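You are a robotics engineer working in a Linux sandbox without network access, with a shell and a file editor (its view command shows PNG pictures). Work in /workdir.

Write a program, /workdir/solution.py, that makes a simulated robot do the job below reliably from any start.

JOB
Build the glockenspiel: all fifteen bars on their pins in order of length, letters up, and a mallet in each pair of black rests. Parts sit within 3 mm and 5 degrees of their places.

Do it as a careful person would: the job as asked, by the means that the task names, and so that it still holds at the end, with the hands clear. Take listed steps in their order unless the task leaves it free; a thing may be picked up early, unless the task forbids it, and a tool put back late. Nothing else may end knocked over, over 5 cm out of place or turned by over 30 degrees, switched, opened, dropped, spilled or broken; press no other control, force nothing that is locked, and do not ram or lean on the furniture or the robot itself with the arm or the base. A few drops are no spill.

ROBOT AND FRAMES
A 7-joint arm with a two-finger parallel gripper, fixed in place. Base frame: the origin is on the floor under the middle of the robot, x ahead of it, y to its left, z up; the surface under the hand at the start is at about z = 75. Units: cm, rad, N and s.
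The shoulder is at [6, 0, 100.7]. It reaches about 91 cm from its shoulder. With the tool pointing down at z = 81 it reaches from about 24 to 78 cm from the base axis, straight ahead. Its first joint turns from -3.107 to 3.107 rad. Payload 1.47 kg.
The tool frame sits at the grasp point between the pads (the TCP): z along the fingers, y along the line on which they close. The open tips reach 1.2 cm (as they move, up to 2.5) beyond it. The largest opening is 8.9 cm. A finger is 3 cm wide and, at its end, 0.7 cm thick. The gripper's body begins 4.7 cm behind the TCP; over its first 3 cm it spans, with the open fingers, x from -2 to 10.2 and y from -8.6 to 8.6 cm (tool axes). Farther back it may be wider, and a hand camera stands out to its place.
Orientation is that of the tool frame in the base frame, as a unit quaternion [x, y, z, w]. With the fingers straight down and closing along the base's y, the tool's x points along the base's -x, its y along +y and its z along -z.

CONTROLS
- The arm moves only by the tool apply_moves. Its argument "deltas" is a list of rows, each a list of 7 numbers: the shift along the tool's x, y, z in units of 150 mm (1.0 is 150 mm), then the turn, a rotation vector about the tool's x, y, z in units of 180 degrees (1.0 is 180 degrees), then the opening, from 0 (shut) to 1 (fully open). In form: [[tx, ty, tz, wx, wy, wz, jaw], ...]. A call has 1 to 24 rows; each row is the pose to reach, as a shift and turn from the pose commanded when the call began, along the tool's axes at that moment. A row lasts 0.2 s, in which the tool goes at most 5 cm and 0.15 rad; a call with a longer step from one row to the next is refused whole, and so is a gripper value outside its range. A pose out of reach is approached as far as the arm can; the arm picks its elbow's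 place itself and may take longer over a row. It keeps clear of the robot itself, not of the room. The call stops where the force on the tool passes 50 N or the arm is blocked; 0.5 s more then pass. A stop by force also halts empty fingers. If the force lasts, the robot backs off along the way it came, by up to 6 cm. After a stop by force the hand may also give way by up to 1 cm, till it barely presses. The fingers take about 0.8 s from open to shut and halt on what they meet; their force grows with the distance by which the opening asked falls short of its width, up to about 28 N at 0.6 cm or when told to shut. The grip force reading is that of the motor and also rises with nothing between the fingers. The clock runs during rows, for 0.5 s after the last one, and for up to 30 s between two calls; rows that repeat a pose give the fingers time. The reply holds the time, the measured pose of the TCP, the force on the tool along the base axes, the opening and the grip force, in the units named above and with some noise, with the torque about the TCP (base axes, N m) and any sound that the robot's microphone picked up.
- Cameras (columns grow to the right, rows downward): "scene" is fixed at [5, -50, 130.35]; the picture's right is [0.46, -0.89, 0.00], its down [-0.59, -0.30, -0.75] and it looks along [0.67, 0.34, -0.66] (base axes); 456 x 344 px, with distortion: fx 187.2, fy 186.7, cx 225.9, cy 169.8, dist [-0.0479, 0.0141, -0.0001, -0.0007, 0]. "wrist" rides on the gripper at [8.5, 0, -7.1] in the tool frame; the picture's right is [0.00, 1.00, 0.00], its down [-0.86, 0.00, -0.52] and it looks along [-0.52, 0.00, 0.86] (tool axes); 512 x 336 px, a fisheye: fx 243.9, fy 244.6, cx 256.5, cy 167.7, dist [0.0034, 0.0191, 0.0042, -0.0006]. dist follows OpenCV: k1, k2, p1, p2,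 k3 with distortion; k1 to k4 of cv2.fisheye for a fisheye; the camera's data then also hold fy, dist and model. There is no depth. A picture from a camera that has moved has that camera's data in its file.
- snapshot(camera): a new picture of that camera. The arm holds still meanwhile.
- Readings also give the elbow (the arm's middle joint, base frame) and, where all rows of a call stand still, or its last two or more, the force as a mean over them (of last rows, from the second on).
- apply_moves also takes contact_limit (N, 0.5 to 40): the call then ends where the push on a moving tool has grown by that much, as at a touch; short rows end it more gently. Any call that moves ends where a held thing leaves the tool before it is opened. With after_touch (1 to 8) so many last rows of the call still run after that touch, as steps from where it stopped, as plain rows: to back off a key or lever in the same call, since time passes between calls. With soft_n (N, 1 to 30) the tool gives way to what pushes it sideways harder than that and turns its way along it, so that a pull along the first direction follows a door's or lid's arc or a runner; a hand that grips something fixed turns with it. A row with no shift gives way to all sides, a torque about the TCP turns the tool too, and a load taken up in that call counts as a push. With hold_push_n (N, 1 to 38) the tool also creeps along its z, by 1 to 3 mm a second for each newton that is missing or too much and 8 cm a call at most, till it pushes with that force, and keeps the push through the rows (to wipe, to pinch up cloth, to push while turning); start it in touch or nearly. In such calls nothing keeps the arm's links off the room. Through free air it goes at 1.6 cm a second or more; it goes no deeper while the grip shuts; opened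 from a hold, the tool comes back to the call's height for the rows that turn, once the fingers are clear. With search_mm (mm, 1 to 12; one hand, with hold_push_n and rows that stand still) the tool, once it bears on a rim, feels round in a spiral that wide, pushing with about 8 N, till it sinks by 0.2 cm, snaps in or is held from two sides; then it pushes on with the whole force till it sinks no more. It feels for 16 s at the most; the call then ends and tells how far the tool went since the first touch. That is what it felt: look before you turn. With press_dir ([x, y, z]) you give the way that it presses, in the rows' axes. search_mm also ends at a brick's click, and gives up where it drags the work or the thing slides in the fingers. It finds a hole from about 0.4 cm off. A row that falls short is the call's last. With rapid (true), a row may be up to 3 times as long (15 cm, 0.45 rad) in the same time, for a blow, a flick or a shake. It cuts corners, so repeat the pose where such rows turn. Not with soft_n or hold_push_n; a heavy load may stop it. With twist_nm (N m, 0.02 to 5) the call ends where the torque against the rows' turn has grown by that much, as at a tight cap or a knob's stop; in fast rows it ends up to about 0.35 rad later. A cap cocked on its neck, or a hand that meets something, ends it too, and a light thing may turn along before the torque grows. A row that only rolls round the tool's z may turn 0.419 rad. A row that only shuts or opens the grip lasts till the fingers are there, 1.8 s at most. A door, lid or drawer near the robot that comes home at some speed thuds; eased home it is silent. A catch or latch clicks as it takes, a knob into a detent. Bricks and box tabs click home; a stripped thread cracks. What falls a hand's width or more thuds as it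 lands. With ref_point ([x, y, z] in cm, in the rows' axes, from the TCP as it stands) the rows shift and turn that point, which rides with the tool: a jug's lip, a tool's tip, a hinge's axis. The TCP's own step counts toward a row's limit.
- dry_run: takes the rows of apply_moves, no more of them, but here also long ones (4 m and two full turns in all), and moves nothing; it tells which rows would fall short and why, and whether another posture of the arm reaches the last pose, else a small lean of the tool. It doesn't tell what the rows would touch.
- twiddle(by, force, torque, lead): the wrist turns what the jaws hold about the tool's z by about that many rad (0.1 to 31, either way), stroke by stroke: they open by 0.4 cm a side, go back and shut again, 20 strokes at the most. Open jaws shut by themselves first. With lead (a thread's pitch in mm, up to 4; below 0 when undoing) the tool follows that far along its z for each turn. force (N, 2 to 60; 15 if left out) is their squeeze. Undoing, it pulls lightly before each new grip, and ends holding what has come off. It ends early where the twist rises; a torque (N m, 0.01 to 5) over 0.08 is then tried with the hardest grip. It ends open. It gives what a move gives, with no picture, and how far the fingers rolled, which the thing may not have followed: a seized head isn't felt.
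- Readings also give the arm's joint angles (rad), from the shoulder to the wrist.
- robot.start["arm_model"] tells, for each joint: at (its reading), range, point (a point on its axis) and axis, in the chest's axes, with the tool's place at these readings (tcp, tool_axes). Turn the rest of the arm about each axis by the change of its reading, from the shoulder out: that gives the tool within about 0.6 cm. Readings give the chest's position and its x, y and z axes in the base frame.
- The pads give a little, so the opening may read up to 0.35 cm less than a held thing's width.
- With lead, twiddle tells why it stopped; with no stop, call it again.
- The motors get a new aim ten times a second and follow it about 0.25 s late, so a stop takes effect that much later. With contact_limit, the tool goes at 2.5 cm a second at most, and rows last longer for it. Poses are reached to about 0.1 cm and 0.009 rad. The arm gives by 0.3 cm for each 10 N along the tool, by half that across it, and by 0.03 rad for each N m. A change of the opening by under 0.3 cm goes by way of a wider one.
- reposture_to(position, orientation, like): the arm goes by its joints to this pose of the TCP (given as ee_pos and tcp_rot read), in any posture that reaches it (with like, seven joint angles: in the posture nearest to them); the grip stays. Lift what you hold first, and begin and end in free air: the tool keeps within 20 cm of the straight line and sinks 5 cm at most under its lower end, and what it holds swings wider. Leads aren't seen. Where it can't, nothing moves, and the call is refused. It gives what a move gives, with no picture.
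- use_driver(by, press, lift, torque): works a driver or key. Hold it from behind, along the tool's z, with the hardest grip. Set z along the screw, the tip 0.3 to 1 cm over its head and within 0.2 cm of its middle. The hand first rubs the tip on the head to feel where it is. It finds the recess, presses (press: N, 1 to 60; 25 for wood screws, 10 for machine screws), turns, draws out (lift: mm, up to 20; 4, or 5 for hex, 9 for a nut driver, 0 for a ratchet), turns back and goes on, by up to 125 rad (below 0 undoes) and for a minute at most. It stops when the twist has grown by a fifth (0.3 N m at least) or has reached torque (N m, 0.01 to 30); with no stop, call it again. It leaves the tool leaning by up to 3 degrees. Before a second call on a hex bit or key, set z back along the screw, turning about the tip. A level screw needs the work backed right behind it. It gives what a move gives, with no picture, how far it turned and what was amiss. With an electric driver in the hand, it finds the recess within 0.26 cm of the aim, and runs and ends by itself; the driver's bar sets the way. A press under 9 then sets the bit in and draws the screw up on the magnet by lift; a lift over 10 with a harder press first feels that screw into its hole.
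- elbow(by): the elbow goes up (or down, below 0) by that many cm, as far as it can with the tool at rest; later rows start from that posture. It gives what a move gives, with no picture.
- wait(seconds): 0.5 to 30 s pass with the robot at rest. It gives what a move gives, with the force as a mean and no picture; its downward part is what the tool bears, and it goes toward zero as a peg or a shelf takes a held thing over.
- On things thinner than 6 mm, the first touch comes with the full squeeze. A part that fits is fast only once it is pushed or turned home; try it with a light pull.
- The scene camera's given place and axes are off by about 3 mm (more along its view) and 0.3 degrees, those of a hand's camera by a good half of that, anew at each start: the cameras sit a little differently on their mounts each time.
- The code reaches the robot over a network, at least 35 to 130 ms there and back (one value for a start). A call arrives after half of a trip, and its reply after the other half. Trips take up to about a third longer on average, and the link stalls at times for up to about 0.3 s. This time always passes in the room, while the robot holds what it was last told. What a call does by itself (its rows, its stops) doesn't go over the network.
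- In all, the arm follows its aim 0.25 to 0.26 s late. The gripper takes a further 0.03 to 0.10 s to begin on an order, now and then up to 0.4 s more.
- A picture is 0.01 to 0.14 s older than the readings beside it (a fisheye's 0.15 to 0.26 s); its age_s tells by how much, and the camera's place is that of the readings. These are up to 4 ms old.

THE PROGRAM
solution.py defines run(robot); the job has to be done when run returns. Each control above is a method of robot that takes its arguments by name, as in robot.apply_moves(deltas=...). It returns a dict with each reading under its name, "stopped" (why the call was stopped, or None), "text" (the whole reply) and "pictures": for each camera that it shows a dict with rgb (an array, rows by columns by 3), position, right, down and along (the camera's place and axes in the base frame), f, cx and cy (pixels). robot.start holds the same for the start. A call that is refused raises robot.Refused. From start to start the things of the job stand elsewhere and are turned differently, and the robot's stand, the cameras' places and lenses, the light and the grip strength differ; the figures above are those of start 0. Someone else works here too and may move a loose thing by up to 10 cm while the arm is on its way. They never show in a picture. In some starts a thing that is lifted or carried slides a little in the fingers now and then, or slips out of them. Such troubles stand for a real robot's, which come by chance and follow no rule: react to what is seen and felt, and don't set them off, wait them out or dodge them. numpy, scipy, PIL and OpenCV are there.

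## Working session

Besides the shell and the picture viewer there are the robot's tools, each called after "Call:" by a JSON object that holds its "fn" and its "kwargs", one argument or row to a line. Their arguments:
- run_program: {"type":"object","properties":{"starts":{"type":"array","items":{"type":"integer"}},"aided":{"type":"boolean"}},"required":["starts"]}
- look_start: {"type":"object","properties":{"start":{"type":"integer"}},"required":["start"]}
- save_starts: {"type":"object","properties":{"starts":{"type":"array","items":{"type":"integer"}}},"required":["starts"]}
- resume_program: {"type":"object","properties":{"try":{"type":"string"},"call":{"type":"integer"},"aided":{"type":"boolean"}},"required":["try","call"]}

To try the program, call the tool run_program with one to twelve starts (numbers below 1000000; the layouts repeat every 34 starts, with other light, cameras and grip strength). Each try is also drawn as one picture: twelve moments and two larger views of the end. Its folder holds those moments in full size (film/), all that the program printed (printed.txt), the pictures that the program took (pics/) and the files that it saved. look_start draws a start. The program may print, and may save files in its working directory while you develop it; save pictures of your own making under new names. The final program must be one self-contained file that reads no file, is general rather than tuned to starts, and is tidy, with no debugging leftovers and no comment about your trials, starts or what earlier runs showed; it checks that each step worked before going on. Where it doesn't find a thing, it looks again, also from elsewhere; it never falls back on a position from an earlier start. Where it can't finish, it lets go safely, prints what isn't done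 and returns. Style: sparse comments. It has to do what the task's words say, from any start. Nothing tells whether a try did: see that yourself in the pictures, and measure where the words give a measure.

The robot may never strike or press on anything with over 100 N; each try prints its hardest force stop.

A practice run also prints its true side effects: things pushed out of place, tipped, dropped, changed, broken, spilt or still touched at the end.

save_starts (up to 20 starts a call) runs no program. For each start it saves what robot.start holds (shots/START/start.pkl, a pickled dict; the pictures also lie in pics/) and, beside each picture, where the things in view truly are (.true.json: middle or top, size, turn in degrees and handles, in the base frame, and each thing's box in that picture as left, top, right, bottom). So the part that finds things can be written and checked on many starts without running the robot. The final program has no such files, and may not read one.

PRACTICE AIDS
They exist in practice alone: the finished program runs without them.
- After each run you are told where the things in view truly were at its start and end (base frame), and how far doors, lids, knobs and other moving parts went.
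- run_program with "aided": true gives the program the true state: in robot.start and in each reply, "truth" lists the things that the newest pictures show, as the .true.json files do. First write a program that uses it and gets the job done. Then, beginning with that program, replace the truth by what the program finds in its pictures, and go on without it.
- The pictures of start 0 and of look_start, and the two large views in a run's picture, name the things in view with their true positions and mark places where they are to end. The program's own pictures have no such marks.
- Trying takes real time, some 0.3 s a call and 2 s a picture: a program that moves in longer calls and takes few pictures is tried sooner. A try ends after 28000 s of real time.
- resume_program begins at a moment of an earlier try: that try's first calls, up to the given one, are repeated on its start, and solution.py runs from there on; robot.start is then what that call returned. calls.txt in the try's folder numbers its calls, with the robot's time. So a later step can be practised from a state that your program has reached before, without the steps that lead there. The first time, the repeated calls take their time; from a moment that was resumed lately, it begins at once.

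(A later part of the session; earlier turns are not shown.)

View /workdir/v/grid0.png

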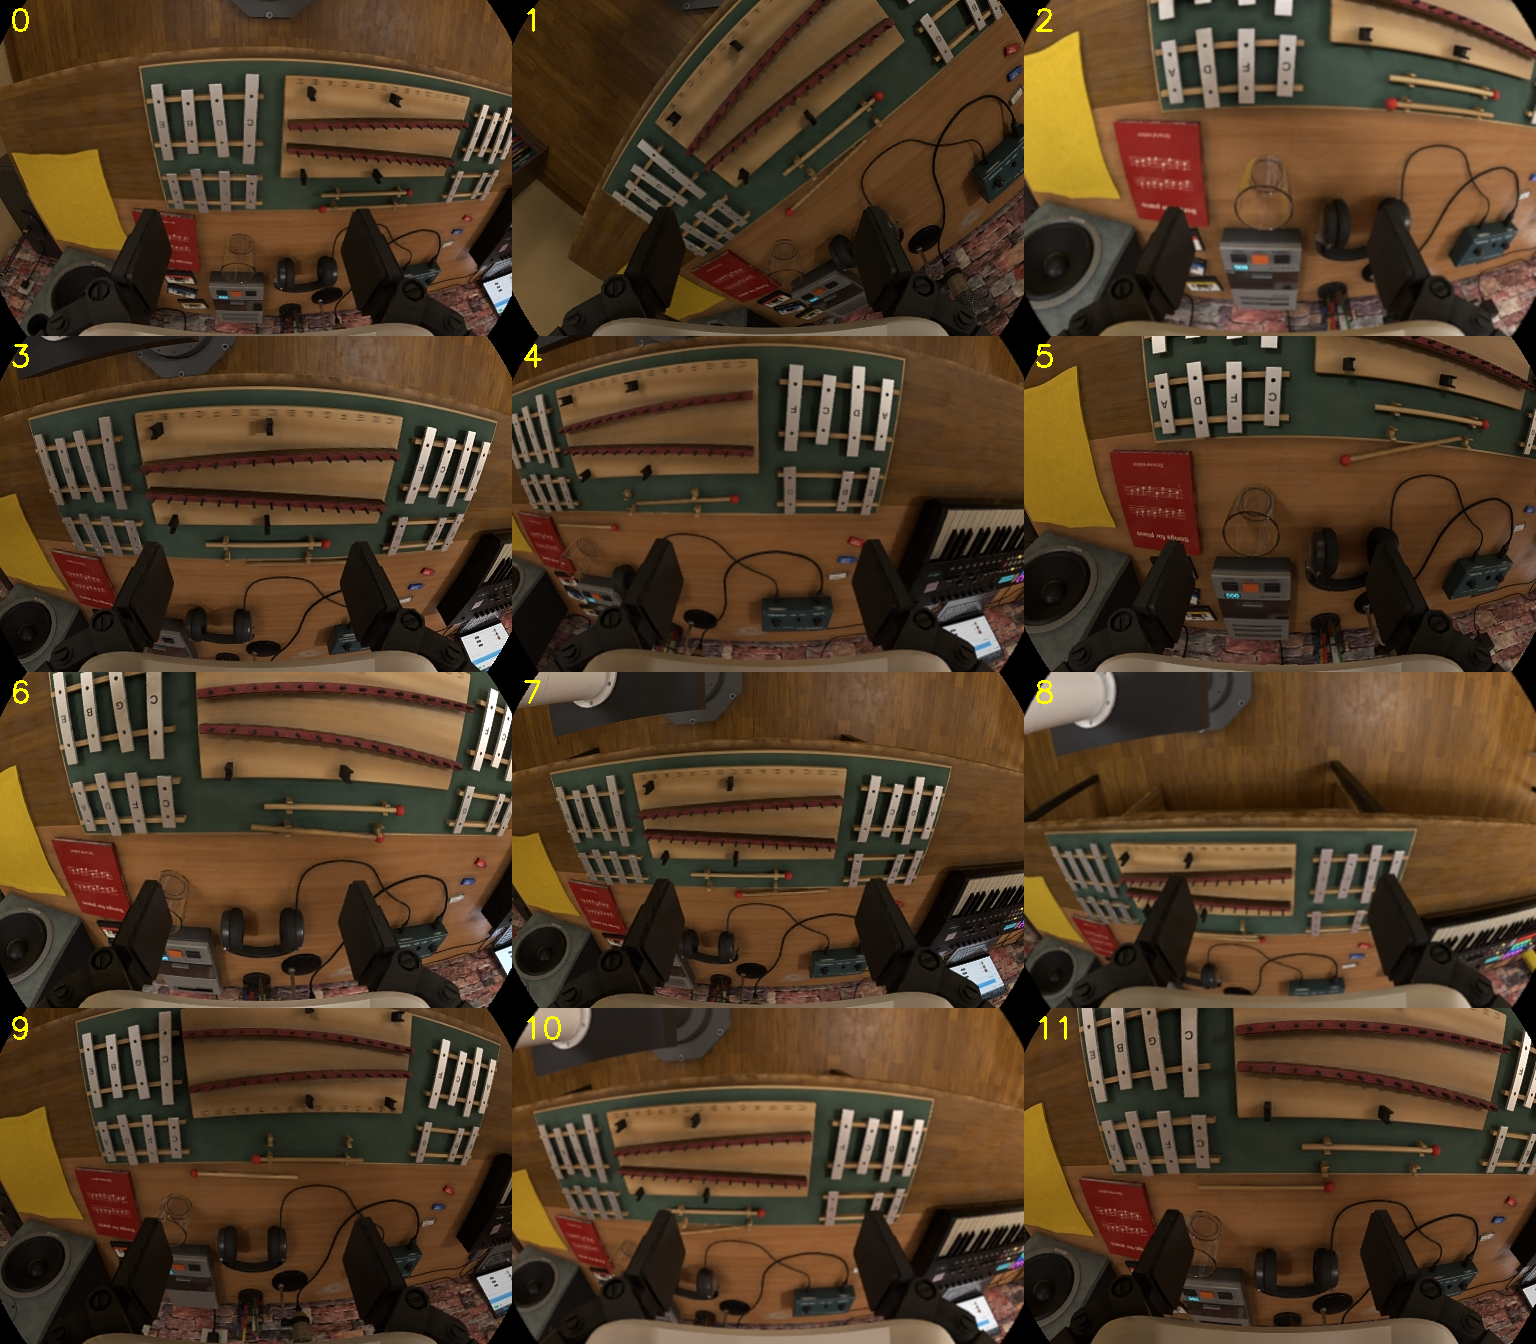

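View /workdir/v/grid1.png

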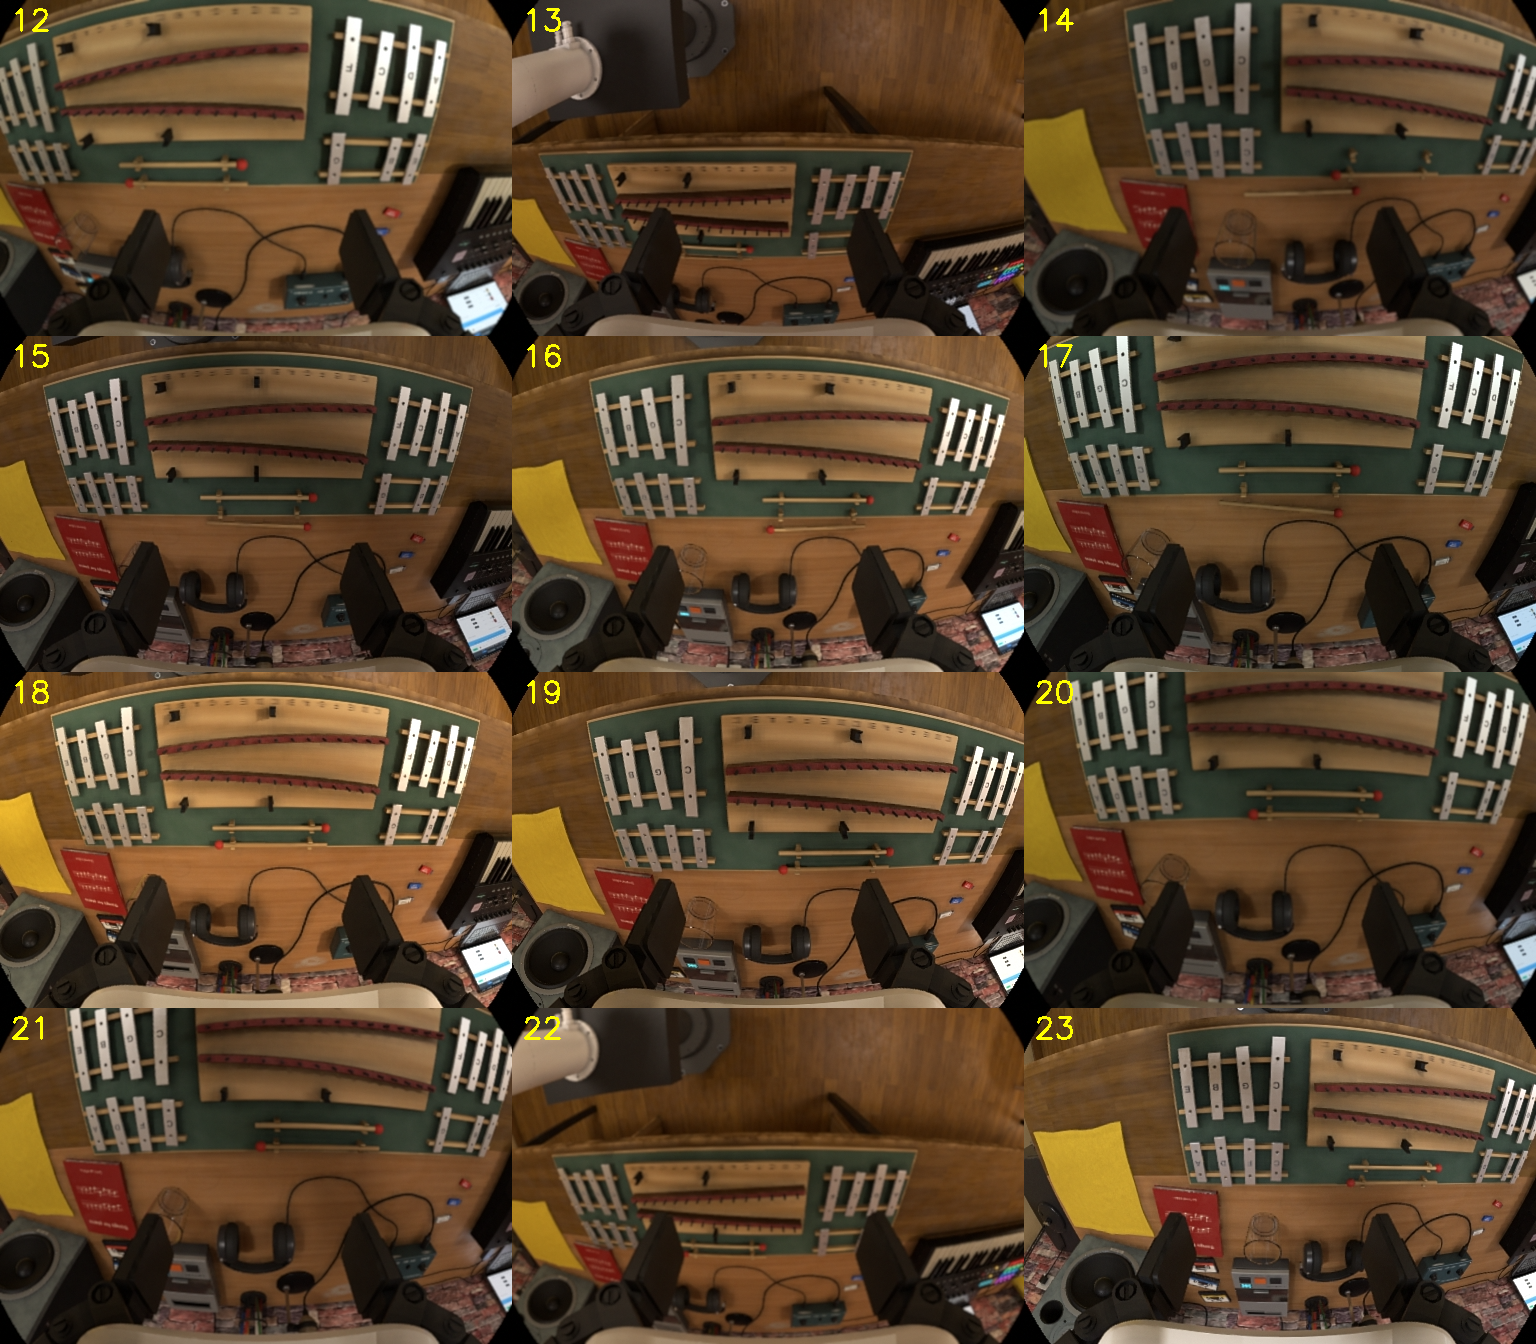

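View /workdir/v/grid2.png

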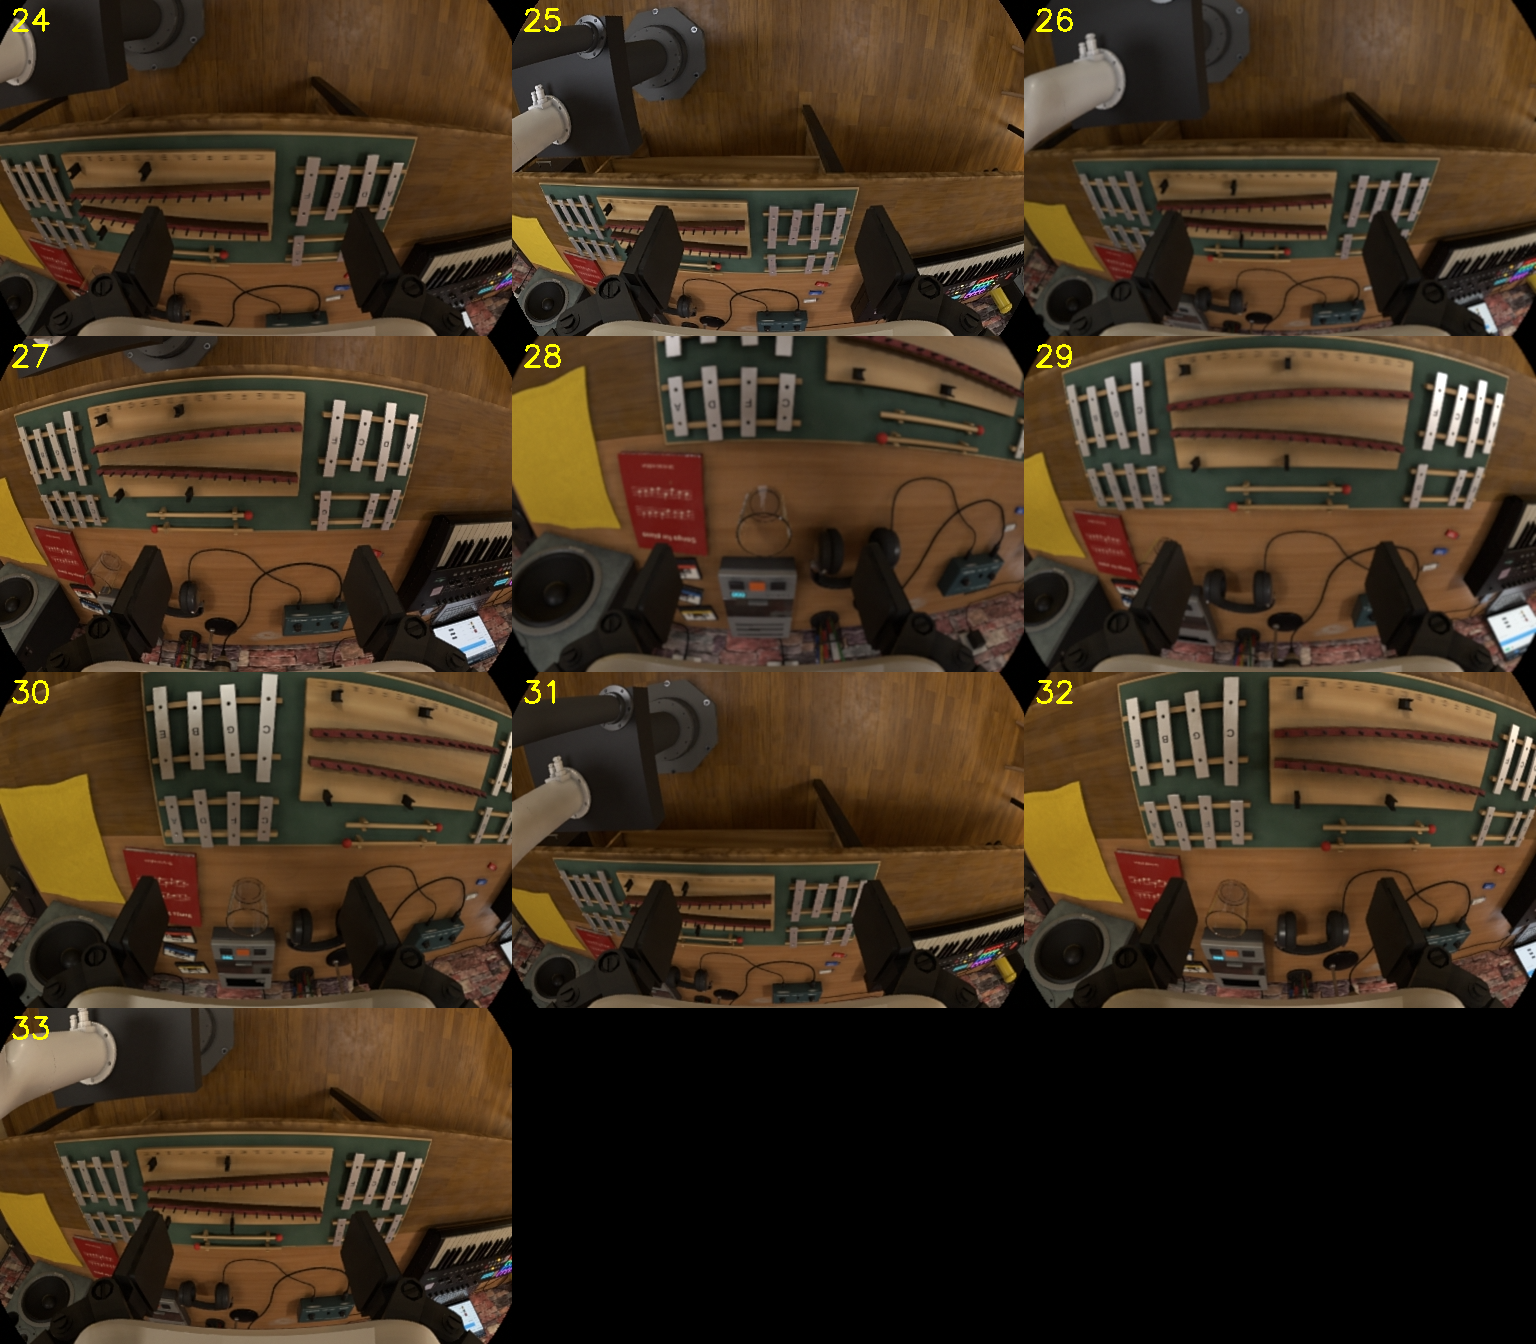

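```bash
cd /workdir; python3 -c "
import pickle,cv2,numpy as np,json
for s in [0,1,2,9,18,24,34%34]:
    T={}
    for c in ['wrist','scene']:
        for t in json.load(open(f'shots/{s}/pics/000_{c}.true.json'))['things']:
            T[(t['name'],tuple(t['centre']))]=t
    print(s)
    for t in T.values(): print('   ',t['name'],t['centre'],t['yaw'],t['size'],t['tilt'],{k:v for k,v in t.items() if k not in ('name','centre','yaw','size','tilt','box','foot_top_z')})
"
```

```text
0
    glockenspiel frame [45.8, 18.0, 78.5] -90.0 [39.0, 19.0, 5.4] 0 {}
    chime bar [44.1, -7.0, 77.2] -93.0 [2.0, 16.0, 0.5] 0 {}
    chime bar [44.1, 53.2, 77.2] -88.0 [2.0, 15.1, 0.5] 0 {}
    chime bar [44.1, -22.3, 77.2] -90.0 [2.0, 14.3, 0.5] 0 {}
    chime bar [44.1, 43.0, 77.2] -92.0 [2.0, 13.8, 0.5] 0 {}
    chime bar [44.1, -12.1, 77.2] -87.0 [2.0, 13.1, 0.5] 0 {}
    chime bar [44.1, 58.3, 77.2] -89.0 [2.0, 12.3, 0.5] 0 {}
    chime bar [44.1, -17.2, 77.2] -91.0 [2.0, 11.6, 0.5] 0 {}
    chime bar [44.1, 48.1, 77.2] -93.0 [2.0, 11.3, 0.5] 0 {}
    chime bar [58.6, -17.2, 77.2] -88.0 [2.0, 10.7, 0.5] 0 {}
    chime bar [58.6, 58.3, 77.2] -90.0 [2.0, 10.1, 0.5] 0 {}
    chime bar [58.6, -12.1, 77.2] -92.0 [2.0, 9.8, 0.5] 0 {}
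    chime bar [58.6, 43.0, 77.2] -87.0 [2.0, 9.2, 0.5] 0 {}
    chime bar [58.6, -22.3, 77.2] -89.0 [2.0, 8.7, 0.5] 0 {}
    chime bar [58.6, 53.2, 77.2] -91.0 [2.0, 8.2, 0.5] 0 {}
    chime bar [58.6, -7.0, 77.2] -93.0 [2.0, 8.0, 0.5] 0 {}
1
    glockenspiel frame [41.8, 29.8, 78.5] -45.0 [39.0, 19.0, 5.4] 0 {}
    chime bar [58.2, 10.9, 77.2] -48.0 [2.0, 16.0, 0.5] 0 {}
    chime bar [15.7, 53.5, 77.2] -43.0 [2.0, 15.1, 0.5] 0 {}
    chime bar [69.0, 0.0, 77.2] -45.0 [2.0, 14.3, 0.5] 0 {}
    chime bar [22.9, 46.3, 77.2] -47.0 [2.0, 13.8, 0.5] 0 {}
    chime bar [61.8, 7.2, 77.2] -42.0 [2.0, 13.1, 0.5] 0 {}
    chime bar [12.1, 57.1, 77.2] -44.0 [2.0, 12.3, 0.5] 0 {}
    chime bar [65.4, 3.6, 77.2] -46.0 [2.0, 11.6, 0.5] 0 {}
    chime bar [19.3, 49.9, 77.2] -48.0 [2.0, 11.3, 0.5] 0 {}
    chime bar [75.7, 13.9, 77.2] -43.0 [2.0, 10.7, 0.5] 0 {}
    chime bar [22.4, 67.3, 77.2] -45.0 [2.0, 10.1, 0.5] 0 {}
    chime bar [72.1, 17.5, 77.2] -47.0 [2.0, 9.8, 0.5] 0 {}
    chime bar [33.2, 56.5, 77.2] -42.0 [2.0, 9.2, 0.5] 0 {}
    chime bar [79.3, 10.3, 77.2] -44.0 [2.0, 8.7, 0.5] 0 {}
    chime bar [26.0, 63.7, 77.2] -46.0 [2.0, 8.2, 0.5] 0 {}
    chime bar [68.5, 21.1, 77.2] -48.0 [2.0, 8.0, 0.5] 0 {}
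2
    glockenspiel frame [35.8, 33.0, 78.5] -90.0 [39.0, 19.0, 5.4] 0 {}
    chime bar [34.1, 8.0, 77.2] -93.0 [2.0, 16.0, 0.5] 0 {}
    chime bar [34.1, 68.2, 77.2] -88.0 [2.0, 15.1, 0.5] 0 {}
    chime bar [34.1, -7.3, 77.2] -90.0 [2.0, 14.3, 0.5] 0 {}
    chime bar [34.1, 58.0, 77.2] -92.0 [2.0, 13.8, 0.5] 0 {}
    chime bar [34.1, 2.9, 77.2] -87.0 [2.0, 13.1, 0.5] 0 {}
    chime bar [34.1, 73.3, 77.2] -89.0 [2.0, 12.3, 0.5] 0 {}
    chime bar [34.1, -2.2, 77.2] -91.0 [2.0, 11.6, 0.5] 0 {}
    chime bar [34.1, 63.1, 77.2] -93.0 [2.0, 11.3, 0.5] 0 {}
    chime bar [48.6, -2.2, 77.2] -88.0 [2.0, 10.7, 0.5] 0 {}
    chime bar [48.6, 73.3, 77.2] -90.0 [2.0, 10.1, 0.5] 0 {}
    chime bar [48.6, 2.9, 77.2] -92.0 [2.0, 9.8, 0.5] 0 {}
    chime bar [48.6, 58.0, 77.2] -87.0 [2.0, 9.2, 0.5] 0 {}
    chime bar [48.6, -7.3, 77.2] -89.0 [2.0, 8.7, 0.5] 0 {}
    chime bar [48.6, 68.2, 77.2] -91.0 [2.0, 8.2, 0.5] 0 {}
    chime bar [48.6, 8.0, 77.2] -93.0 [2.0, 8.0, 0.5] 0 {}
9
    glockenspiel frame [34.5, 15.8, 78.5] 93.0 [39.0, 19.0, 5.4] 0 {}
    chime bar [34.1, -7.0, 77.2] -93.0 [2.0, 16.0, 0.5] 0 {}
    chime bar [34.1, 53.2, 77.2] -88.0 [2.0, 15.1, 0.5] 0 {}
    chime bar [34.1, -22.3, 77.2] -90.0 [2.0, 14.3, 0.5] 0 {}
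    chime bar [34.1, 43.0, 77.2] -92.0 [2.0, 13.8, 0.5] 0 {}
    chime bar [34.1, -12.1, 77.2] -87.0 [2.0, 13.1, 0.5] 0 {}
    chime bar [34.1, 58.3, 77.2] -89.0 [2.0, 12.3, 0.5] 0 {}
    chime bar [34.1, -17.2, 77.2] -91.0 [2.0, 11.6, 0.5] 0 {}
    chime bar [34.1, 48.1, 77.2] -93.0 [2.0, 11.3, 0.5] 0 {}
    chime bar [48.6, -17.2, 77.2] -88.0 [2.0, 10.7, 0.5] 0 {}
    chime bar [48.6, 58.3, 77.2] -90.0 [2.0, 10.1, 0.5] 0 {}
    chime bar [48.6, -12.1, 77.2] -92.0 [2.0, 9.8, 0.5] 0 {}
    chime bar [48.6, 43.0, 77.2] -87.0 [2.0, 9.2, 0.5] 0 {}
    chime bar [48.6, -22.3, 77.2] -89.0 [2.0, 8.7, 0.5] 0 {}
    chime bar [48.6, 53.2, 77.2] -91.0 [2.0, 8.2, 0.5] 0 {}
    chime bar [48.6, -7.0, 77.2] -93.0 [2.0, 8.0, 0.5] 0 {}
18
    glockenspiel frame [35.7, 27.9, 78.5] -90.0 [39.0, 19.0, 5.4] 0 {}
    chime bar [34.0, 2.9, 77.2] -93.0 [2.0, 16.0, 0.5] 0 {}
    chime bar [34.1, 63.1, 77.2] -88.0 [2.0, 15.1, 0.5] 0 {}
    chime bar [34.0, -12.4, 77.2] -90.0 [2.0, 14.3, 0.5] 0 {}
    chime bar [34.1, 52.9, 77.2] -92.0 [2.0, 13.8, 0.5] 0 {}
    chime bar [34.0, -2.2, 77.2] -87.0 [2.0, 13.1, 0.5] 0 {}
    chime bar [34.1, 68.2, 77.2] -89.0 [2.0, 12.3, 0.5] 0 {}
    chime bar [34.0, -7.3, 77.2] -91.0 [2.0, 11.6, 0.5] 0 {}
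    chime bar [34.1, 58.0, 77.2] -93.0 [2.0, 11.3, 0.5] 0 {}
    chime bar [48.5, -7.3, 77.2] -88.0 [2.0, 10.7, 0.5] 0 {}
    chime bar [48.6, 68.2, 77.2] -90.0 [2.0, 10.1, 0.5] 0 {}
    chime bar [48.5, -2.2, 77.2] -92.0 [2.0, 9.8, 0.5] 0 {}
    chime bar [48.6, 52.9, 77.2] -87.0 [2.0, 9.2, 0.5] 0 {}
    chime bar [48.5, -12.4, 77.2] -89.0 [2.0, 8.7, 0.5] 0 {}
    chime bar [48.6, 63.1, 77.2] -91.0 [2.0, 8.2, 0.5] 0 {}
    chime bar [48.5, 2.9, 77.2] -93.0 [2.0, 8.0, 0.5] 0 {}
24
    glockenspiel frame [35.8, 28.0, 78.5] -90.0 [39.0, 19.0, 5.4] 0 {}
    chime bar [34.1, 3.0, 77.2] -93.0 [2.0, 16.0, 0.5] 0 {}
    chime bar [34.1, 63.2, 77.2] -88.0 [2.0, 15.1, 0.5] 0 {}
    chime bar [34.1, -12.3, 77.2] -90.0 [2.0, 14.3, 0.5] 0 {}
    chime bar [34.1, 53.0, 77.2] -92.0 [2.0, 13.8, 0.5] 0 {}
    chime bar [34.1, -2.1, 77.2] -87.0 [2.0, 13.1, 0.5] 0 {}
    chime bar [34.1, 68.3, 77.2] -89.0 [2.0, 12.3, 0.5] 0 {}
    chime bar [34.1, -7.2, 77.2] -91.0 [2.0, 11.6, 0.5] 0 {}
    chime bar [34.1, 58.1, 77.2] -93.0 [2.0, 11.3, 0.5] 0 {}
    chime bar [48.6, -7.2, 77.2] -88.0 [2.0, 10.7, 0.5] 0 {}
    chime bar [48.6, 68.3, 77.2] -90.0 [2.0, 10.1, 0.5] 0 {}
    chime bar [48.6, -2.1, 77.2] -92.0 [2.0, 9.8, 0.5] 0 {}
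    chime bar [48.6, 53.0, 77.2] -87.0 [2.0, 9.2, 0.5] 0 {}
    chime bar [48.6, -12.3, 77.2] -89.0 [2.0, 8.7, 0.5] 0 {}
    chime bar [48.6, 63.2, 77.2] -91.0 [2.0, 8.2, 0.5] 0 {}
    chime bar [48.6, 3.0, 77.2] -93.0 [2.0, 8.0, 0.5] 0 {}
0
    glockenspiel frame [45.8, 18.0, 78.5] -90.0 [39.0, 19.0, 5.4] 0 {}
    chime bar [44.1, -7.0, 77.2] -93.0 [2.0, 16.0, 0.5] 0 {}
    chime bar [44.1, 53.2, 77.2] -88.0 [2.0, 15.1, 0.5] 0 {}
    chime bar [44.1, -22.3, 77.2] -90.0 [2.0, 14.3, 0.5] 0 {}
    chime bar [44.1, 43.0, 77.2] -92.0 [2.0, 13.8, 0.5] 0 {}
    chime bar [44.1, -12.1, 77.2] -87.0 [2.0, 13.1, 0.5] 0 {}
    chime bar [44.1, 58.3, 77.2] -89.0 [2.0, 12.3, 0.5] 0 {}
    chime bar [44.1, -17.2, 77.2] -91.0 [2.0, 11.6, 0.5] 0 {}
    chime bar [44.1, 48.1, 77.2] -93.0 [2.0, 11.3, 0.5] 0 {}
    chime bar [58.6, -17.2, 77.2] -88.0 [2.0, 10.7, 0.5] 0 {}
    chime bar [58.6, 58.3, 77.2] -90.0 [2.0, 10.1, 0.5] 0 {}
    chime bar [58.6, -12.1, 77.2] -92.0 [2.0, 9.8, 0.5] 0 {}
    chime bar [58.6, 43.0, 77.2] -87.0 [2.0, 9.2, 0.5] 0 {}
    chime bar [58.6, -22.3, 77.2] -89.0 [2.0, 8.7, 0.5] 0 {}
    chime bar [58.6, 53.2, 77.2] -91.0 [2.0, 8.2, 0.5] 0 {}
    chime bar [58.6, -7.0, 77.2] -93.0 [2.0, 8.0, 0.5] 0 {}
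```

Call:
{"fn": "look_start", "kwargs": {
  "start": 9
}}

```text
t: 0.0
ee_pos: [40.75, 8.0, 110.74]
tcp_rot: [0.0, 1.0, 0.0, 0.0]
force: [0.0, 0.8, -0.6]
torque: [-0.01, -0.01, 0.0]
opening: 8.88
finger_force: 0.0
joint angles: [1.482, -0.731, -0.815, 1.995, -0.51, 1.681, -2.389]
elbow: [8.23, -17.15, 124.69]
chest position: [0.01, -0.0, 100.71]
chest axes: [[1.0, -0.0002, 0.0], [0.0002, 1.0, 0.0], [0.0, 0.0, 1.0]]
pictures: runs/004_start9/pics/000_scene.png, runs/004_start9/pics/000_wrist.png
```

```bash
cd /workdir; cat > lib0.py <<'EOF'
import numpy as np, pickle, time
from scipy.spatial.transform import Rotation as Rot

def down(yaw, pitch=0.0):
    R = Rot.from_euler('z', yaw).as_matrix() @ np.diag([-1., 1, -1])
    return R @ Rot.from_euler('y', pitch).as_matrix()

class Arm:
    def __init__(s, robot):
        s.r = robot; s.last = robot.start; s.jaw = 1.0; s.log = []
    @property
    def p(s): return np.array(s.last['ee_pos'], float)
    @property
    def R(s): return Rot.from_quat(s.last['tcp_rot']).as_matrix()
    def go(s, p, R=None, jaw=None, step=4.0, hold=0, **kw):
        p = np.array(p, float); R = s.R if R is None else R
        if jaw is not None: s.jaw = jaw
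        while True:
            d = s.R.T @ (p - s.p); w = Rot.from_matrix(s.R.T @ R).as_rotvec()
            n = int(max(1, np.ceil(np.linalg.norm(d) / step), np.ceil(np.linalg.norm(w) / 0.14)))
            m = min(n, 24 - hold)
            rows = [list(d * (i + 1) / n / 15) + list(w * (i + 1) / n / np.pi) + [s.jaw] for i in range(m)]
            rows += [rows[-1]] * hold
            s.last = s.r.apply_moves(deltas=[[float(x) for x in r] for r in rows], **kw)
            if m == n or s.last['stopped']: return s.last
    def snap(s, tag='', cam='wrist'):
        r = s.r.snapshot(camera=cam)
        rec = {k: v for k, v in r.items()}
        rec['tag'] = tag; rec['move'] = {k: v for k, v in s.last.items() if k != 'pictures'}
        s.log.append(rec)
        return r
    def save(s):
        pickle.dump(s.log, open('log.pkl', 'wb'))
EOF
cat lib0.py > solution.py; cat >> solution.py <<'EOF'

def run(robot):
    a = Arm(robot)
    t0=time.time()
    r = a.go([45, 18, 105], down(0))
    print(r['text']); print(r.keys(), {k:(v.keys()) for k,v in r['pictures'].items()}, time.time()-t0)
    r = a.snap('over'); print(r['text'], r.keys(), time.time()-t0)
    for p, yaw in [([45.8,18,92],0),([45.8,6,86],0),([45.8,18,86],0),([45.8,30,86],0),([45.8,18,84],np.pi/2),([45.8,8,85],np.pi/2),([38,10,85],np.pi/2),([38,10,85],0),
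                   ([44.1,-7,82],0),([44.1,-7,79.5],0),([58.6,-7,80],0),([60,18,88],0),([60,24,83],np.pi/2)]:
        a.go([a.p[0],a.p[1],max(a.p[2],87)])
        a.go([p[0],p[1],max(p[2],87)], down(yaw))
        r=a.go(p, down(yaw), hold=1)
        print(p, yaw, r['ee_pos'], r['tcp_rot'], r['stopped'], r['t'], r['force'], r['joint angles'])
        r=a.go(p, down(yaw), hold=1)
        print('   ', r['ee_pos'], r['tcp_rot'], time.time()-t0)
        a.snap(str((p,yaw)))
    a.go([a.p[0],a.p[1],100])
    a.save()
EOF
```

```text
(no output)
```

Call:
{"fn": "run_program", "kwargs": {
  "starts": [0],
  "aided": true
}}

```text
start 0: the program ran to its end; ended at 63 s after 68 calls; force stops 0; side effects: none; picture: runs/005_start0/film.png
truly, at the start (base frame, cm): glockenspiel frame middle [45.8, 18.0, 78.5], turned -90.0 degrees; chime bar middle [44.1, -7.0, 77.2], turned -93.0 degrees; chime bar middle [44.1, 53.2, 77.2], turned -88.0 degrees; chime bar middle [44.1, -22.3, 77.2], turned -90.0 degrees; chime bar middle [44.1, 43.0, 77.2], turned -92.0 degrees; chime bar middle [44.1, -12.1, 77.2], turned -87.0 degrees; chime bar middle [44.1, 58.3, 77.2], turned -89.0 degrees; chime bar middle [44.1, -17.2, 77.2], turned -91.0 degrees; chime bar middle [44.1, 48.1, 77.2], turned -93.0 degrees; chime bar middle [58.6, -17.2, 77.2], turned -88.0 degrees; chime bar middle [58.6, 58.3, 77.2], turned -90.0 degrees; chime bar middle [58.6, -12.1, 77.2], turned -92.0 degrees; chime bar middle [58.6, 43.0, 77.2], turned -87.0 degrees; chime bar middle [58.6, -22.3, 77.2], turned -89.0 degrees; chime bar middle [58.6, 53.2, 77.2], turned -91.0 degrees; chime bar middle [58.6, -7.0, 77.2], turned -93.0 degrees
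truly, at the end (base frame, cm): glockenspiel frame middle [45.8, 18.0, 78.5], turned -90.0 degrees; chime bar middle [44.1, -7.0, 77.2], turned -93.0 degrees; chime bar middle [44.1, 53.2, 77.2], turned -88.0 degrees; chime bar middle [44.1, -22.3, 77.2], turned -90.0 degrees; chime bar middle [44.1, 43.0, 77.2], turned -92.0 degrees; chime bar middle [44.1, -12.1, 77.2], turned -87.0 degrees; chime bar middle [44.1, 58.3, 77.2], turned -89.0 degrees; chime bar middle [44.1, -17.2, 77.2], turned -91.0 degrees; chime bar middle [44.1, 48.1, 77.2], turned -93.0 degrees; chime bar middle [58.6, -17.2, 77.2], turned -88.0 degrees; chime bar middle [58.6, 58.3, 77.2], turned -90.0 degrees; chime bar middle [58.6, -12.1, 77.2], turned -92.0 degrees; chime bar middle [58.6, 43.0, 77.2], turned -87.0 degrees; chime bar middle [58.6, -22.3, 77.2], turned -89.0 degrees; chime bar middle [58.6, 53.2, 77.2], turned -91.0 degrees; chime bar middle [58.6, -7.0, 77.2], turned -93.0 degrees
778, 2.363]
    [45.91, 5.99, 86.03] [0.0, 1.0, 0.0, 0.0] 10.676488637924194
[45.8, 18, 86] 0 [45.84, 17.98, 85.88] [0.0, 1.0, 0.0, 0.0] None 14.5 [1.0, 1.7, -0.5] [-1.41, -1.606, 1.29, 2.196, 1.433, 1.819, 2.665]
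    [45.83, 17.97, 86.01] [0.0, 1.0, 0.0, 0.0] 14.93567943572998
[45.8, 30, 86] 0 [45.8, 29.94, 86.02] [0.0, 1.0, 0.003, -0.002] None 18.6 [-0.8, 0.4, 0.0] [-1.353, -1.595, 1.302, 1.969, 1.494, 1.834, 2.957]
    [45.79, 29.97, 86.02] [0.0, 1.0, -0.001, 0.0] 19.60019063949585
[45.8, 18, 84] 1.5707963267948966 [45.81, 18.0, 84.0] [-0.705, 0.709, -0.001, -0.002] None 24.2 [0.8, -0.2, -0.2] [-1.381, -1.552, 1.363, 2.211, 1.426, 1.726, 1.112]
    [45.81, 17.99, 84.0] [0.708, -0.706, 0.001, 0.002] 25.388638257980347
[45.8, 8, 85] 1.5707963267948966 [45.75, 8.02, 85.12] [-0.706, 0.708, -0.001, 0.0] None 28.0 [0.1, -0.2, 0.4] [-1.518, -1.511, 1.333, 2.316, 1.363, 1.703, 0.86]
    [45.79, 7.99, 84.96] [-0.706, 0.708, -0.001, 0.0] 29.417405366897583
[38, 10, 85] 1.5707963267948966 [38.01, 10.12, 85.02] [0.709, -0.705, -0.001, 0.001] None 31.8 [-0.6, 0.1, -0.4] [-1.237, -1.588, 1.271, 2.546, 1.328, 1.754, 0.904]
    [37.99, 9.99, 85.02] [-0.706, 0.708, 0.005, 0.0] 33.18680763244629
[38, 10, 85] 0 [38.04, 10.0, 84.9] [-0.003, 1.0, -0.003, -0.001] None 37.4 [0.0, 0.7, 0.4] [-1.267, -1.684, 1.258, 2.545, 1.368, 1.838, 2.456]
    [37.94, 9.96, 85.04] [0.002, 1.0, 0.004, 0.002] 37.86395072937012
[44.1, -7, 82] 0 [44.07, -6.92, 81.98] [0.001, 1.0, 0.002, 0.003] None 42.0 [-0.9, -0.6, 0.0] [-1.834, -1.543, 1.401, 2.409, 1.431, 1.663, 2.032]
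    [44.12, -6.96, 81.97] [0.0, 1.0, 0.0, -0.002] 42.34625864028931
[44.1, -7, 79.5] 0 [44.1, -7.0, 79.47] [-0.004, 1.0, -0.001, 0.001] None 45.8 [1.3, -0.1, 0.3] [-1.829, -1.567, 1.47, 2.419, 1.494, 1.632, 2.025]
    [44.12, -7.02, 79.59] [0.0, 1.0, 0.003, -0.001] 45.315753698349
[58.6, -7, 80] 0 [58.63, -7.01, 79.92] [0.001, 1.0, 0.0, 0.001] None 50.2 [0.9, -1.8, -0.5] [-2.169, -1.522, 1.506, 1.88, 1.508, 1.618, 2.234]
    [58.64, -7.0, 80.05] [0.001, 1.0, 0.0, 0.002] 49.74461531639099
[60, 18, 88] 0 [60.05, 18.07, 88.05] [0.003, 1.0, 0.0, -0.002] None 55.0 [0.0, 0.2, -0.3] [-1.862, -1.457, 1.365, 1.639, 1.44, 1.77, 2.763]
    [59.97, 18.03, 88.05] [-0.002, 1.0, 0.003, 0.003] 54.74955677986145
[60, 24, 83] 1.5707963267948966 [60.02, 23.94, 82.94] [-0.706, 0.708, 0.0, -0.001] None 60.6 [-0.3, 0.1, -0.4] [-1.805, -1.477, 1.482, 1.587, 1.471, 1.658, 1.318]
    [60.09, 24.06, 83.07] [-0.706, 0.708, 0.0, -0.001] 59.75435471534729
```

```bash
cd /workdir; ls runs/005_start0 runs/005_start0/pics | head -40; head -c 3500 runs/005_start0/printed.txt; head -20 runs/005_start0/calls.txt; python3 -c "
import pickle,cv2,numpy as np
L=pickle.load(open('runs/005_start0/log.pkl','rb'))
for i,r in enumerate(L):
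    im=r['pictures']['wrist']['rgb'][:,:,::-1]
    cv2.imwrite(f'v/e{i}.png',cv2.resize(im,None,fx=3,fy=3,interpolation=cv2.INTER_CUBIC))
    print(i,r['tag'])
print(L[0]['truth'])
"
```

```text
runs/005_start0:
calls.txt
film
film.png
log.pkl
pics
printed.txt
solution.py

runs/005_start0/pics:
000_scene.json
000_scene.png
000_wrist.json
000_wrist.png
002_wrist.json
002_wrist.png
008_wrist.json
008_wrist.png
014_wrist.json
014_wrist.png
019_wrist.json
019_wrist.png
025_wrist.json
025_wrist.png
031_wrist.json
031_wrist.png
037_wrist.json
037_wrist.png
042_wrist.json
042_wrist.png
048_wrist.json
048_wrist.png
054_wrist.json
054_wrist.png
059_wrist.json
059_wrist.png
065_wrist.json
065_wrist.png
071_wrist.json
071_wrist.png
t: 2.7
ee_pos: [44.98, 17.84, 105.03]
tcp_rot: [0.0, 1.0, 0.0, 0.0]
force: [0.4, -0.1, -0.2]
torque: [0.02, -0.05, -0.01]
opening: 8.88
finger_force: 0.1
joint angles: [-1.541, -1.333, 0.951, 1.871, 1.11, 2.059, 2.677]
elbow: [9.72, 27.8, 110.85]
joints allow a turn about the tool's z of: [0.524, -6.283]
chest position: [0.01, -0.01, 100.68]
chest axes: [[1.0, 0.0, 0.0], [0.0, 1.0, 0.0], [0.0, 0.0, 1.0]]
dict_keys(['stopped', 'text', 't', 'ee_pos', 'tcp_rot', 'force', 'torque', 'opening', 'finger_force', 'joint angles', 'elbow', "joints allow a turn about the tool's z of", 'chest position', 'chest axes', 'truth', 'pictures']) {} 1.274101734161377
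taken dict_keys(['stopped', 'text', 'taken', 'truth', 'pictures']) 2.905974864959717
[45.8, 18, 92] 0 [45.82, 18.11, 91.98] [0.0, 1.0, 0.0, 0.0] None 6.5 [0.4, 0.2, -1.1] [-1.456, -1.539, 1.161, 2.117, 1.321, 1.901, 2.663]
    [45.78, 17.96, 91.97] [0.0, 1.0, 0.0, 0.0] 6.448474645614624
[45.8, 6, 86] 0 [45.74, 6.02, 86.03] [0.0, 1.0, 0.0, 0.0] None 10.5 [0.3, -0.8, 0.0] [-1.581, -1.571, 1.286, 2.318, 1.374, 1.778, 2.363]
    [45.91, 5.99, 86.03] [0.0, 1.0, 0.0, 0.0] 10.676488637924194
[45.8, 18, 86] 0 [45.84, 17.98, 85.88] [0.0, 1.0, 0.0, 0.0] None 14.5 [1.0, 1.7, -0.5] [-1.41, -1.606, 1.29, 2.196, 1.433, 1.819, 2.665]
    [45.83, 17.97, 86.01] [0.0, 1.0, 0.0, 0.0] 14.93567943572998
[45.8, 30, 86] 0 [45.8, 29.94, 86.02] [0.0, 1.0, 0.003, -0.002] None 18.6 [-0.8, 0.4, 0.0] [-1.353, -1.595, 1.302, 1.969, 1.494, 1.834, 2.957]
    [45.79, 29.97, 86.02] [0.0, 1.0, -0.001, 0.0] 19.60019063949585
[45.8, 18, 84] 1.5707963267948966 [45.81, 18.0, 84.0] [-0.705, 0.709, -0.001, -0.002] None 24.2 [0.8, -0.2, -0.2] [-1.381, -1.552, 1.363, 2.211, 1.426, 1.726, 1.112]
    [45.81, 17.99, 84.0] [0.708, -0.706, 0.001, 0.002] 25.388638257980347
[45.8, 8, 85] 1.5707963267948966 [45.75, 8.02, 85.12] [-0.706, 0.708, -0.001, 0.0] None 28.0 [0.1, -0.2, 0.4] [-1.518, -1.511, 1.333, 2.316, 1.363, 1.703, 0.86]
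    [45.79, 7.99, 84.96] [-0.706, 0.708, -0.001, 0.0] 29.417405366897583
[38, 10, 85] 1.5707963267948966 [38.01, 10.12, 85.02] [0.709, -0.705, -0.001, 0.001] None 31.8 [-0.6, 0.1, -0.4] [-1.237, -1.588, 1.271, 2.546, 1.328, 1.754, 0.904]
    [37.99, 9.99, 85.02] [-0.706, 0.708, 0.005, 0.0] 33.18680763244629
[38, 10, 85] 0 [38.04, 10.0, 84.9] [-0.003, 1.0, -0.003, -0.001] None 37.4 [0.0, 0.7, 0.4] [-1.267, -1.684, 1.258, 2.545, 1.368, 1.838, 2.456]
    [37.94, 9.96, 85.04] [0.002, 1.0, 0.004, 0.002] 37.86395072937012
[44.1, -7, 82] 0 [44.07, -6.92, 81.98] [0.001, 1.0, 0.002, 0.003] None 42.0 [-0.9, -0.6, 0.0] [-1.834, -1.543, 1.401, 2.409, 1.431, 1.663, 2.032]
    [44.12, -6.96, 81.97] [0.0, 1.0, 0.0, -0.002] 42.34625864028931
[44.1, -7, 79.5] 0 [44.1, -7.0, 79.47] [-0.004, 1.0, -0.001, 0.001] None 45.8 [1.3, -0.1, 0.3] [-1.829, -1.567, 1.47, 2.419, 1.494, 1.632, 2.025]
    [44.12, -7.02, 79.59] [0.0, 1.0, 0.003, -0.001] 45.315753698349
[58.6, -7, 80] 0 [58.63, -7.01, 79.92] [0.001, 1.0, 0.0, 0.001] None 50.2 [0.9, -1.8, -0.5] [-2.169, -1.522, 1.506, 1.88, 1.508, 1.618, 2.234]
    [58.64, -7.0, 80.05] [0.001, 1.0, 0.0, 0.002] 49.74461531639099
[60, 18, 88] 0 [60.05, 18.07, 88.05] [0.003, 1.0, 0.0, -0.002] None 55.0 [0.0, 0.2, -0.3] [-1.862, -1.457, 1.365, 1.639, 1.44, 1.77, 2.763]
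    [59.97, 18.03, 88.05] [-0.002, 1.0, 0.003, 0.003] 54.74955677986145
[60, 24, 83] 1.5707963267948966 [60.02, 23.94, 82.94] [-0.706, 0.708, 0.0, -0.001] None 60.6 [-0.3, 0.1, -0.4] [-1.805, -1.477, 1.482, 1.587, 1.471, 1.658, 1.318]
    [1 2.7 s apply_moves
2 2.7 s snapshot
3 4.2 s apply_moves
4 5.6 s apply_moves
5 6.5 s apply_moves
6 7.5 s apply_moves
7 7.5 s snapshot
8 8.2 s apply_moves
9 9.6 s apply_moves
10 10.5 s apply_moves
11 11.5 s apply_moves
12 11.5 s snapshot
13 12.2 s apply_moves
14 13.6 s apply_moves
15 14.5 s apply_moves
16 15.5 s apply_moves
17 15.5 s snapshot
18 16.3 s apply_moves
19 17.6 s apply_moves
20 18.6 s apply_moves
0 over
1 ([45.8, 18, 92], 0)
2 ([45.8, 6, 86], 0)
3 ([45.8, 18, 86], 0)
4 ([45.8, 30, 86], 0)
5 ([45.8, 18, 84], 1.5707963267948966)
6 ([45.8, 8, 85], 1.5707963267948966)
7 ([38, 10, 85], 1.5707963267948966)
8 ([38, 10, 85], 0)
9 ([44.1, -7, 82], 0)
10 ([44.1, -7, 79.5], 0)
11 ([58.6, -7, 80], 0)
12 ([60, 18, 88], 0)
13 ([60, 24, 83], 1.5707963267948966)
[{'name': 'glockenspiel frame', 'centre': [45.8, 18.0, 78.5], 'size': [39.0, 19.0, 5.4], 'yaw': -90.0, 'tilt': 0, 'foot_top_z': [75.8, 81.2]}, {'name': 'chime bar', 'centre': [44.1, -7.0, 77.2], 'size': [2.0, 16.0, 0.5], 'yaw': -93.0, 'tilt': 0, 'foot_top_z': [77.0, 77.5]}, {'name': 'chime bar', 'centre': [44.1, 53.2, 77.2], 'size': [2.0, 15.1, 0.5], 'yaw': -88.0, 'tilt': 0, 'foot_top_z': [77.0, 77.5]}, {'name': 'chime bar', 'centre': [44.1, -22.3, 77.2], 'size': [2.0, 14.3, 0.5], 'yaw': -90.0, 'tilt': 0, 'foot_top_z': [77.0, 77.5]}, {'name': 'chime bar', 'centre': [44.1, 43.0, 77.2], 'size': [2.0, 13.8, 0.5], 'yaw': -92.0, 'tilt': 0, 'foot_top_z': [77.0, 77.5]}, {'name': 'chime bar', 'centre': [44.1, -12.1, 77.2], 'size': [2.0, 13.1, 0.5], 'yaw': -87.0, 'tilt': 0, 'foot_top_z': [77.0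, 77.5]}, {'name': 'chime bar', 'centre': [44.1, 58.3, 77.2], 'size': [2.0, 12.3, 0.5], 'yaw': -89.0, 'tilt': 0, 'foot_top_z': [77.0, 77.5]}, {'name': 'chime bar', 'centre': [44.1, -17.2, 77.2], 'size': [2.0, 11.6, 0.5], 'yaw': -91.0, 'tilt': 0, 'foot_top_z': [77.0, 77.5]}, {'name': 'chime bar', 'centre': [44.1, 48.1, 77.2], 'size': [2.0, 11.3, 0.5], 'yaw': -93.0, 'tilt': 0, 'foot_top_z': [77.0, 77.5]}, {'name': 'chime bar', 'centre': [58.6, -17.2, 77.2], 'size': [2.0, 10.7, 0.5], 'yaw': -88.0, 'tilt': 0, 'foot_top_z': [77.0, 77.5]}, {'name': 'chime bar', 'centre': [58.6, 58.3, 77.2], 'size': [2.0, 10.1, 0.5], 'yaw': -90.0, 'tilt': 0, 'foot_top_z': [77.0, 77.5]}, {'name': 'chime bar', 'centre': [58.6, -12.1, 77.2], 'size': [2.0, 9.8, 0.5], 'yaw': -92.0, 'tilt': 0, 'foot_top_z': [77.0, 77.5]}, {'name': 'chime bar', 'centre': [58.6, 43.0, 77.2], 'size': [2.0, 9.2, 0.5], 'yaw': -87.0, 'tilt': 0, 'foot_top_z': [77.0, 77.5]}, {'name': 'chime bar', 'centre': [58.6, -22.3, 77.2], 'size': [2.0, 8.7, 0.5], 'yaw': -89.0, 'tilt': 0, 'foot_top_z': [77.0, 77.5]}, {'name': 'chime bar', 'centre': [58.6, 53.2, 77.2], 'size': [2.0, 8.2, 0.5], 'yaw': -91.0, 'tilt': 0, 'foot_top_z': [77.0, 77.5]}, {'name': 'chime bar', 'centre': [58.6, -7.0, 77.2], 'size': [2.0, 8.0, 0.5], 'yaw': -93.0, 'tilt': 0, 'foot_top_z': [77.0, 77.5]}]
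```

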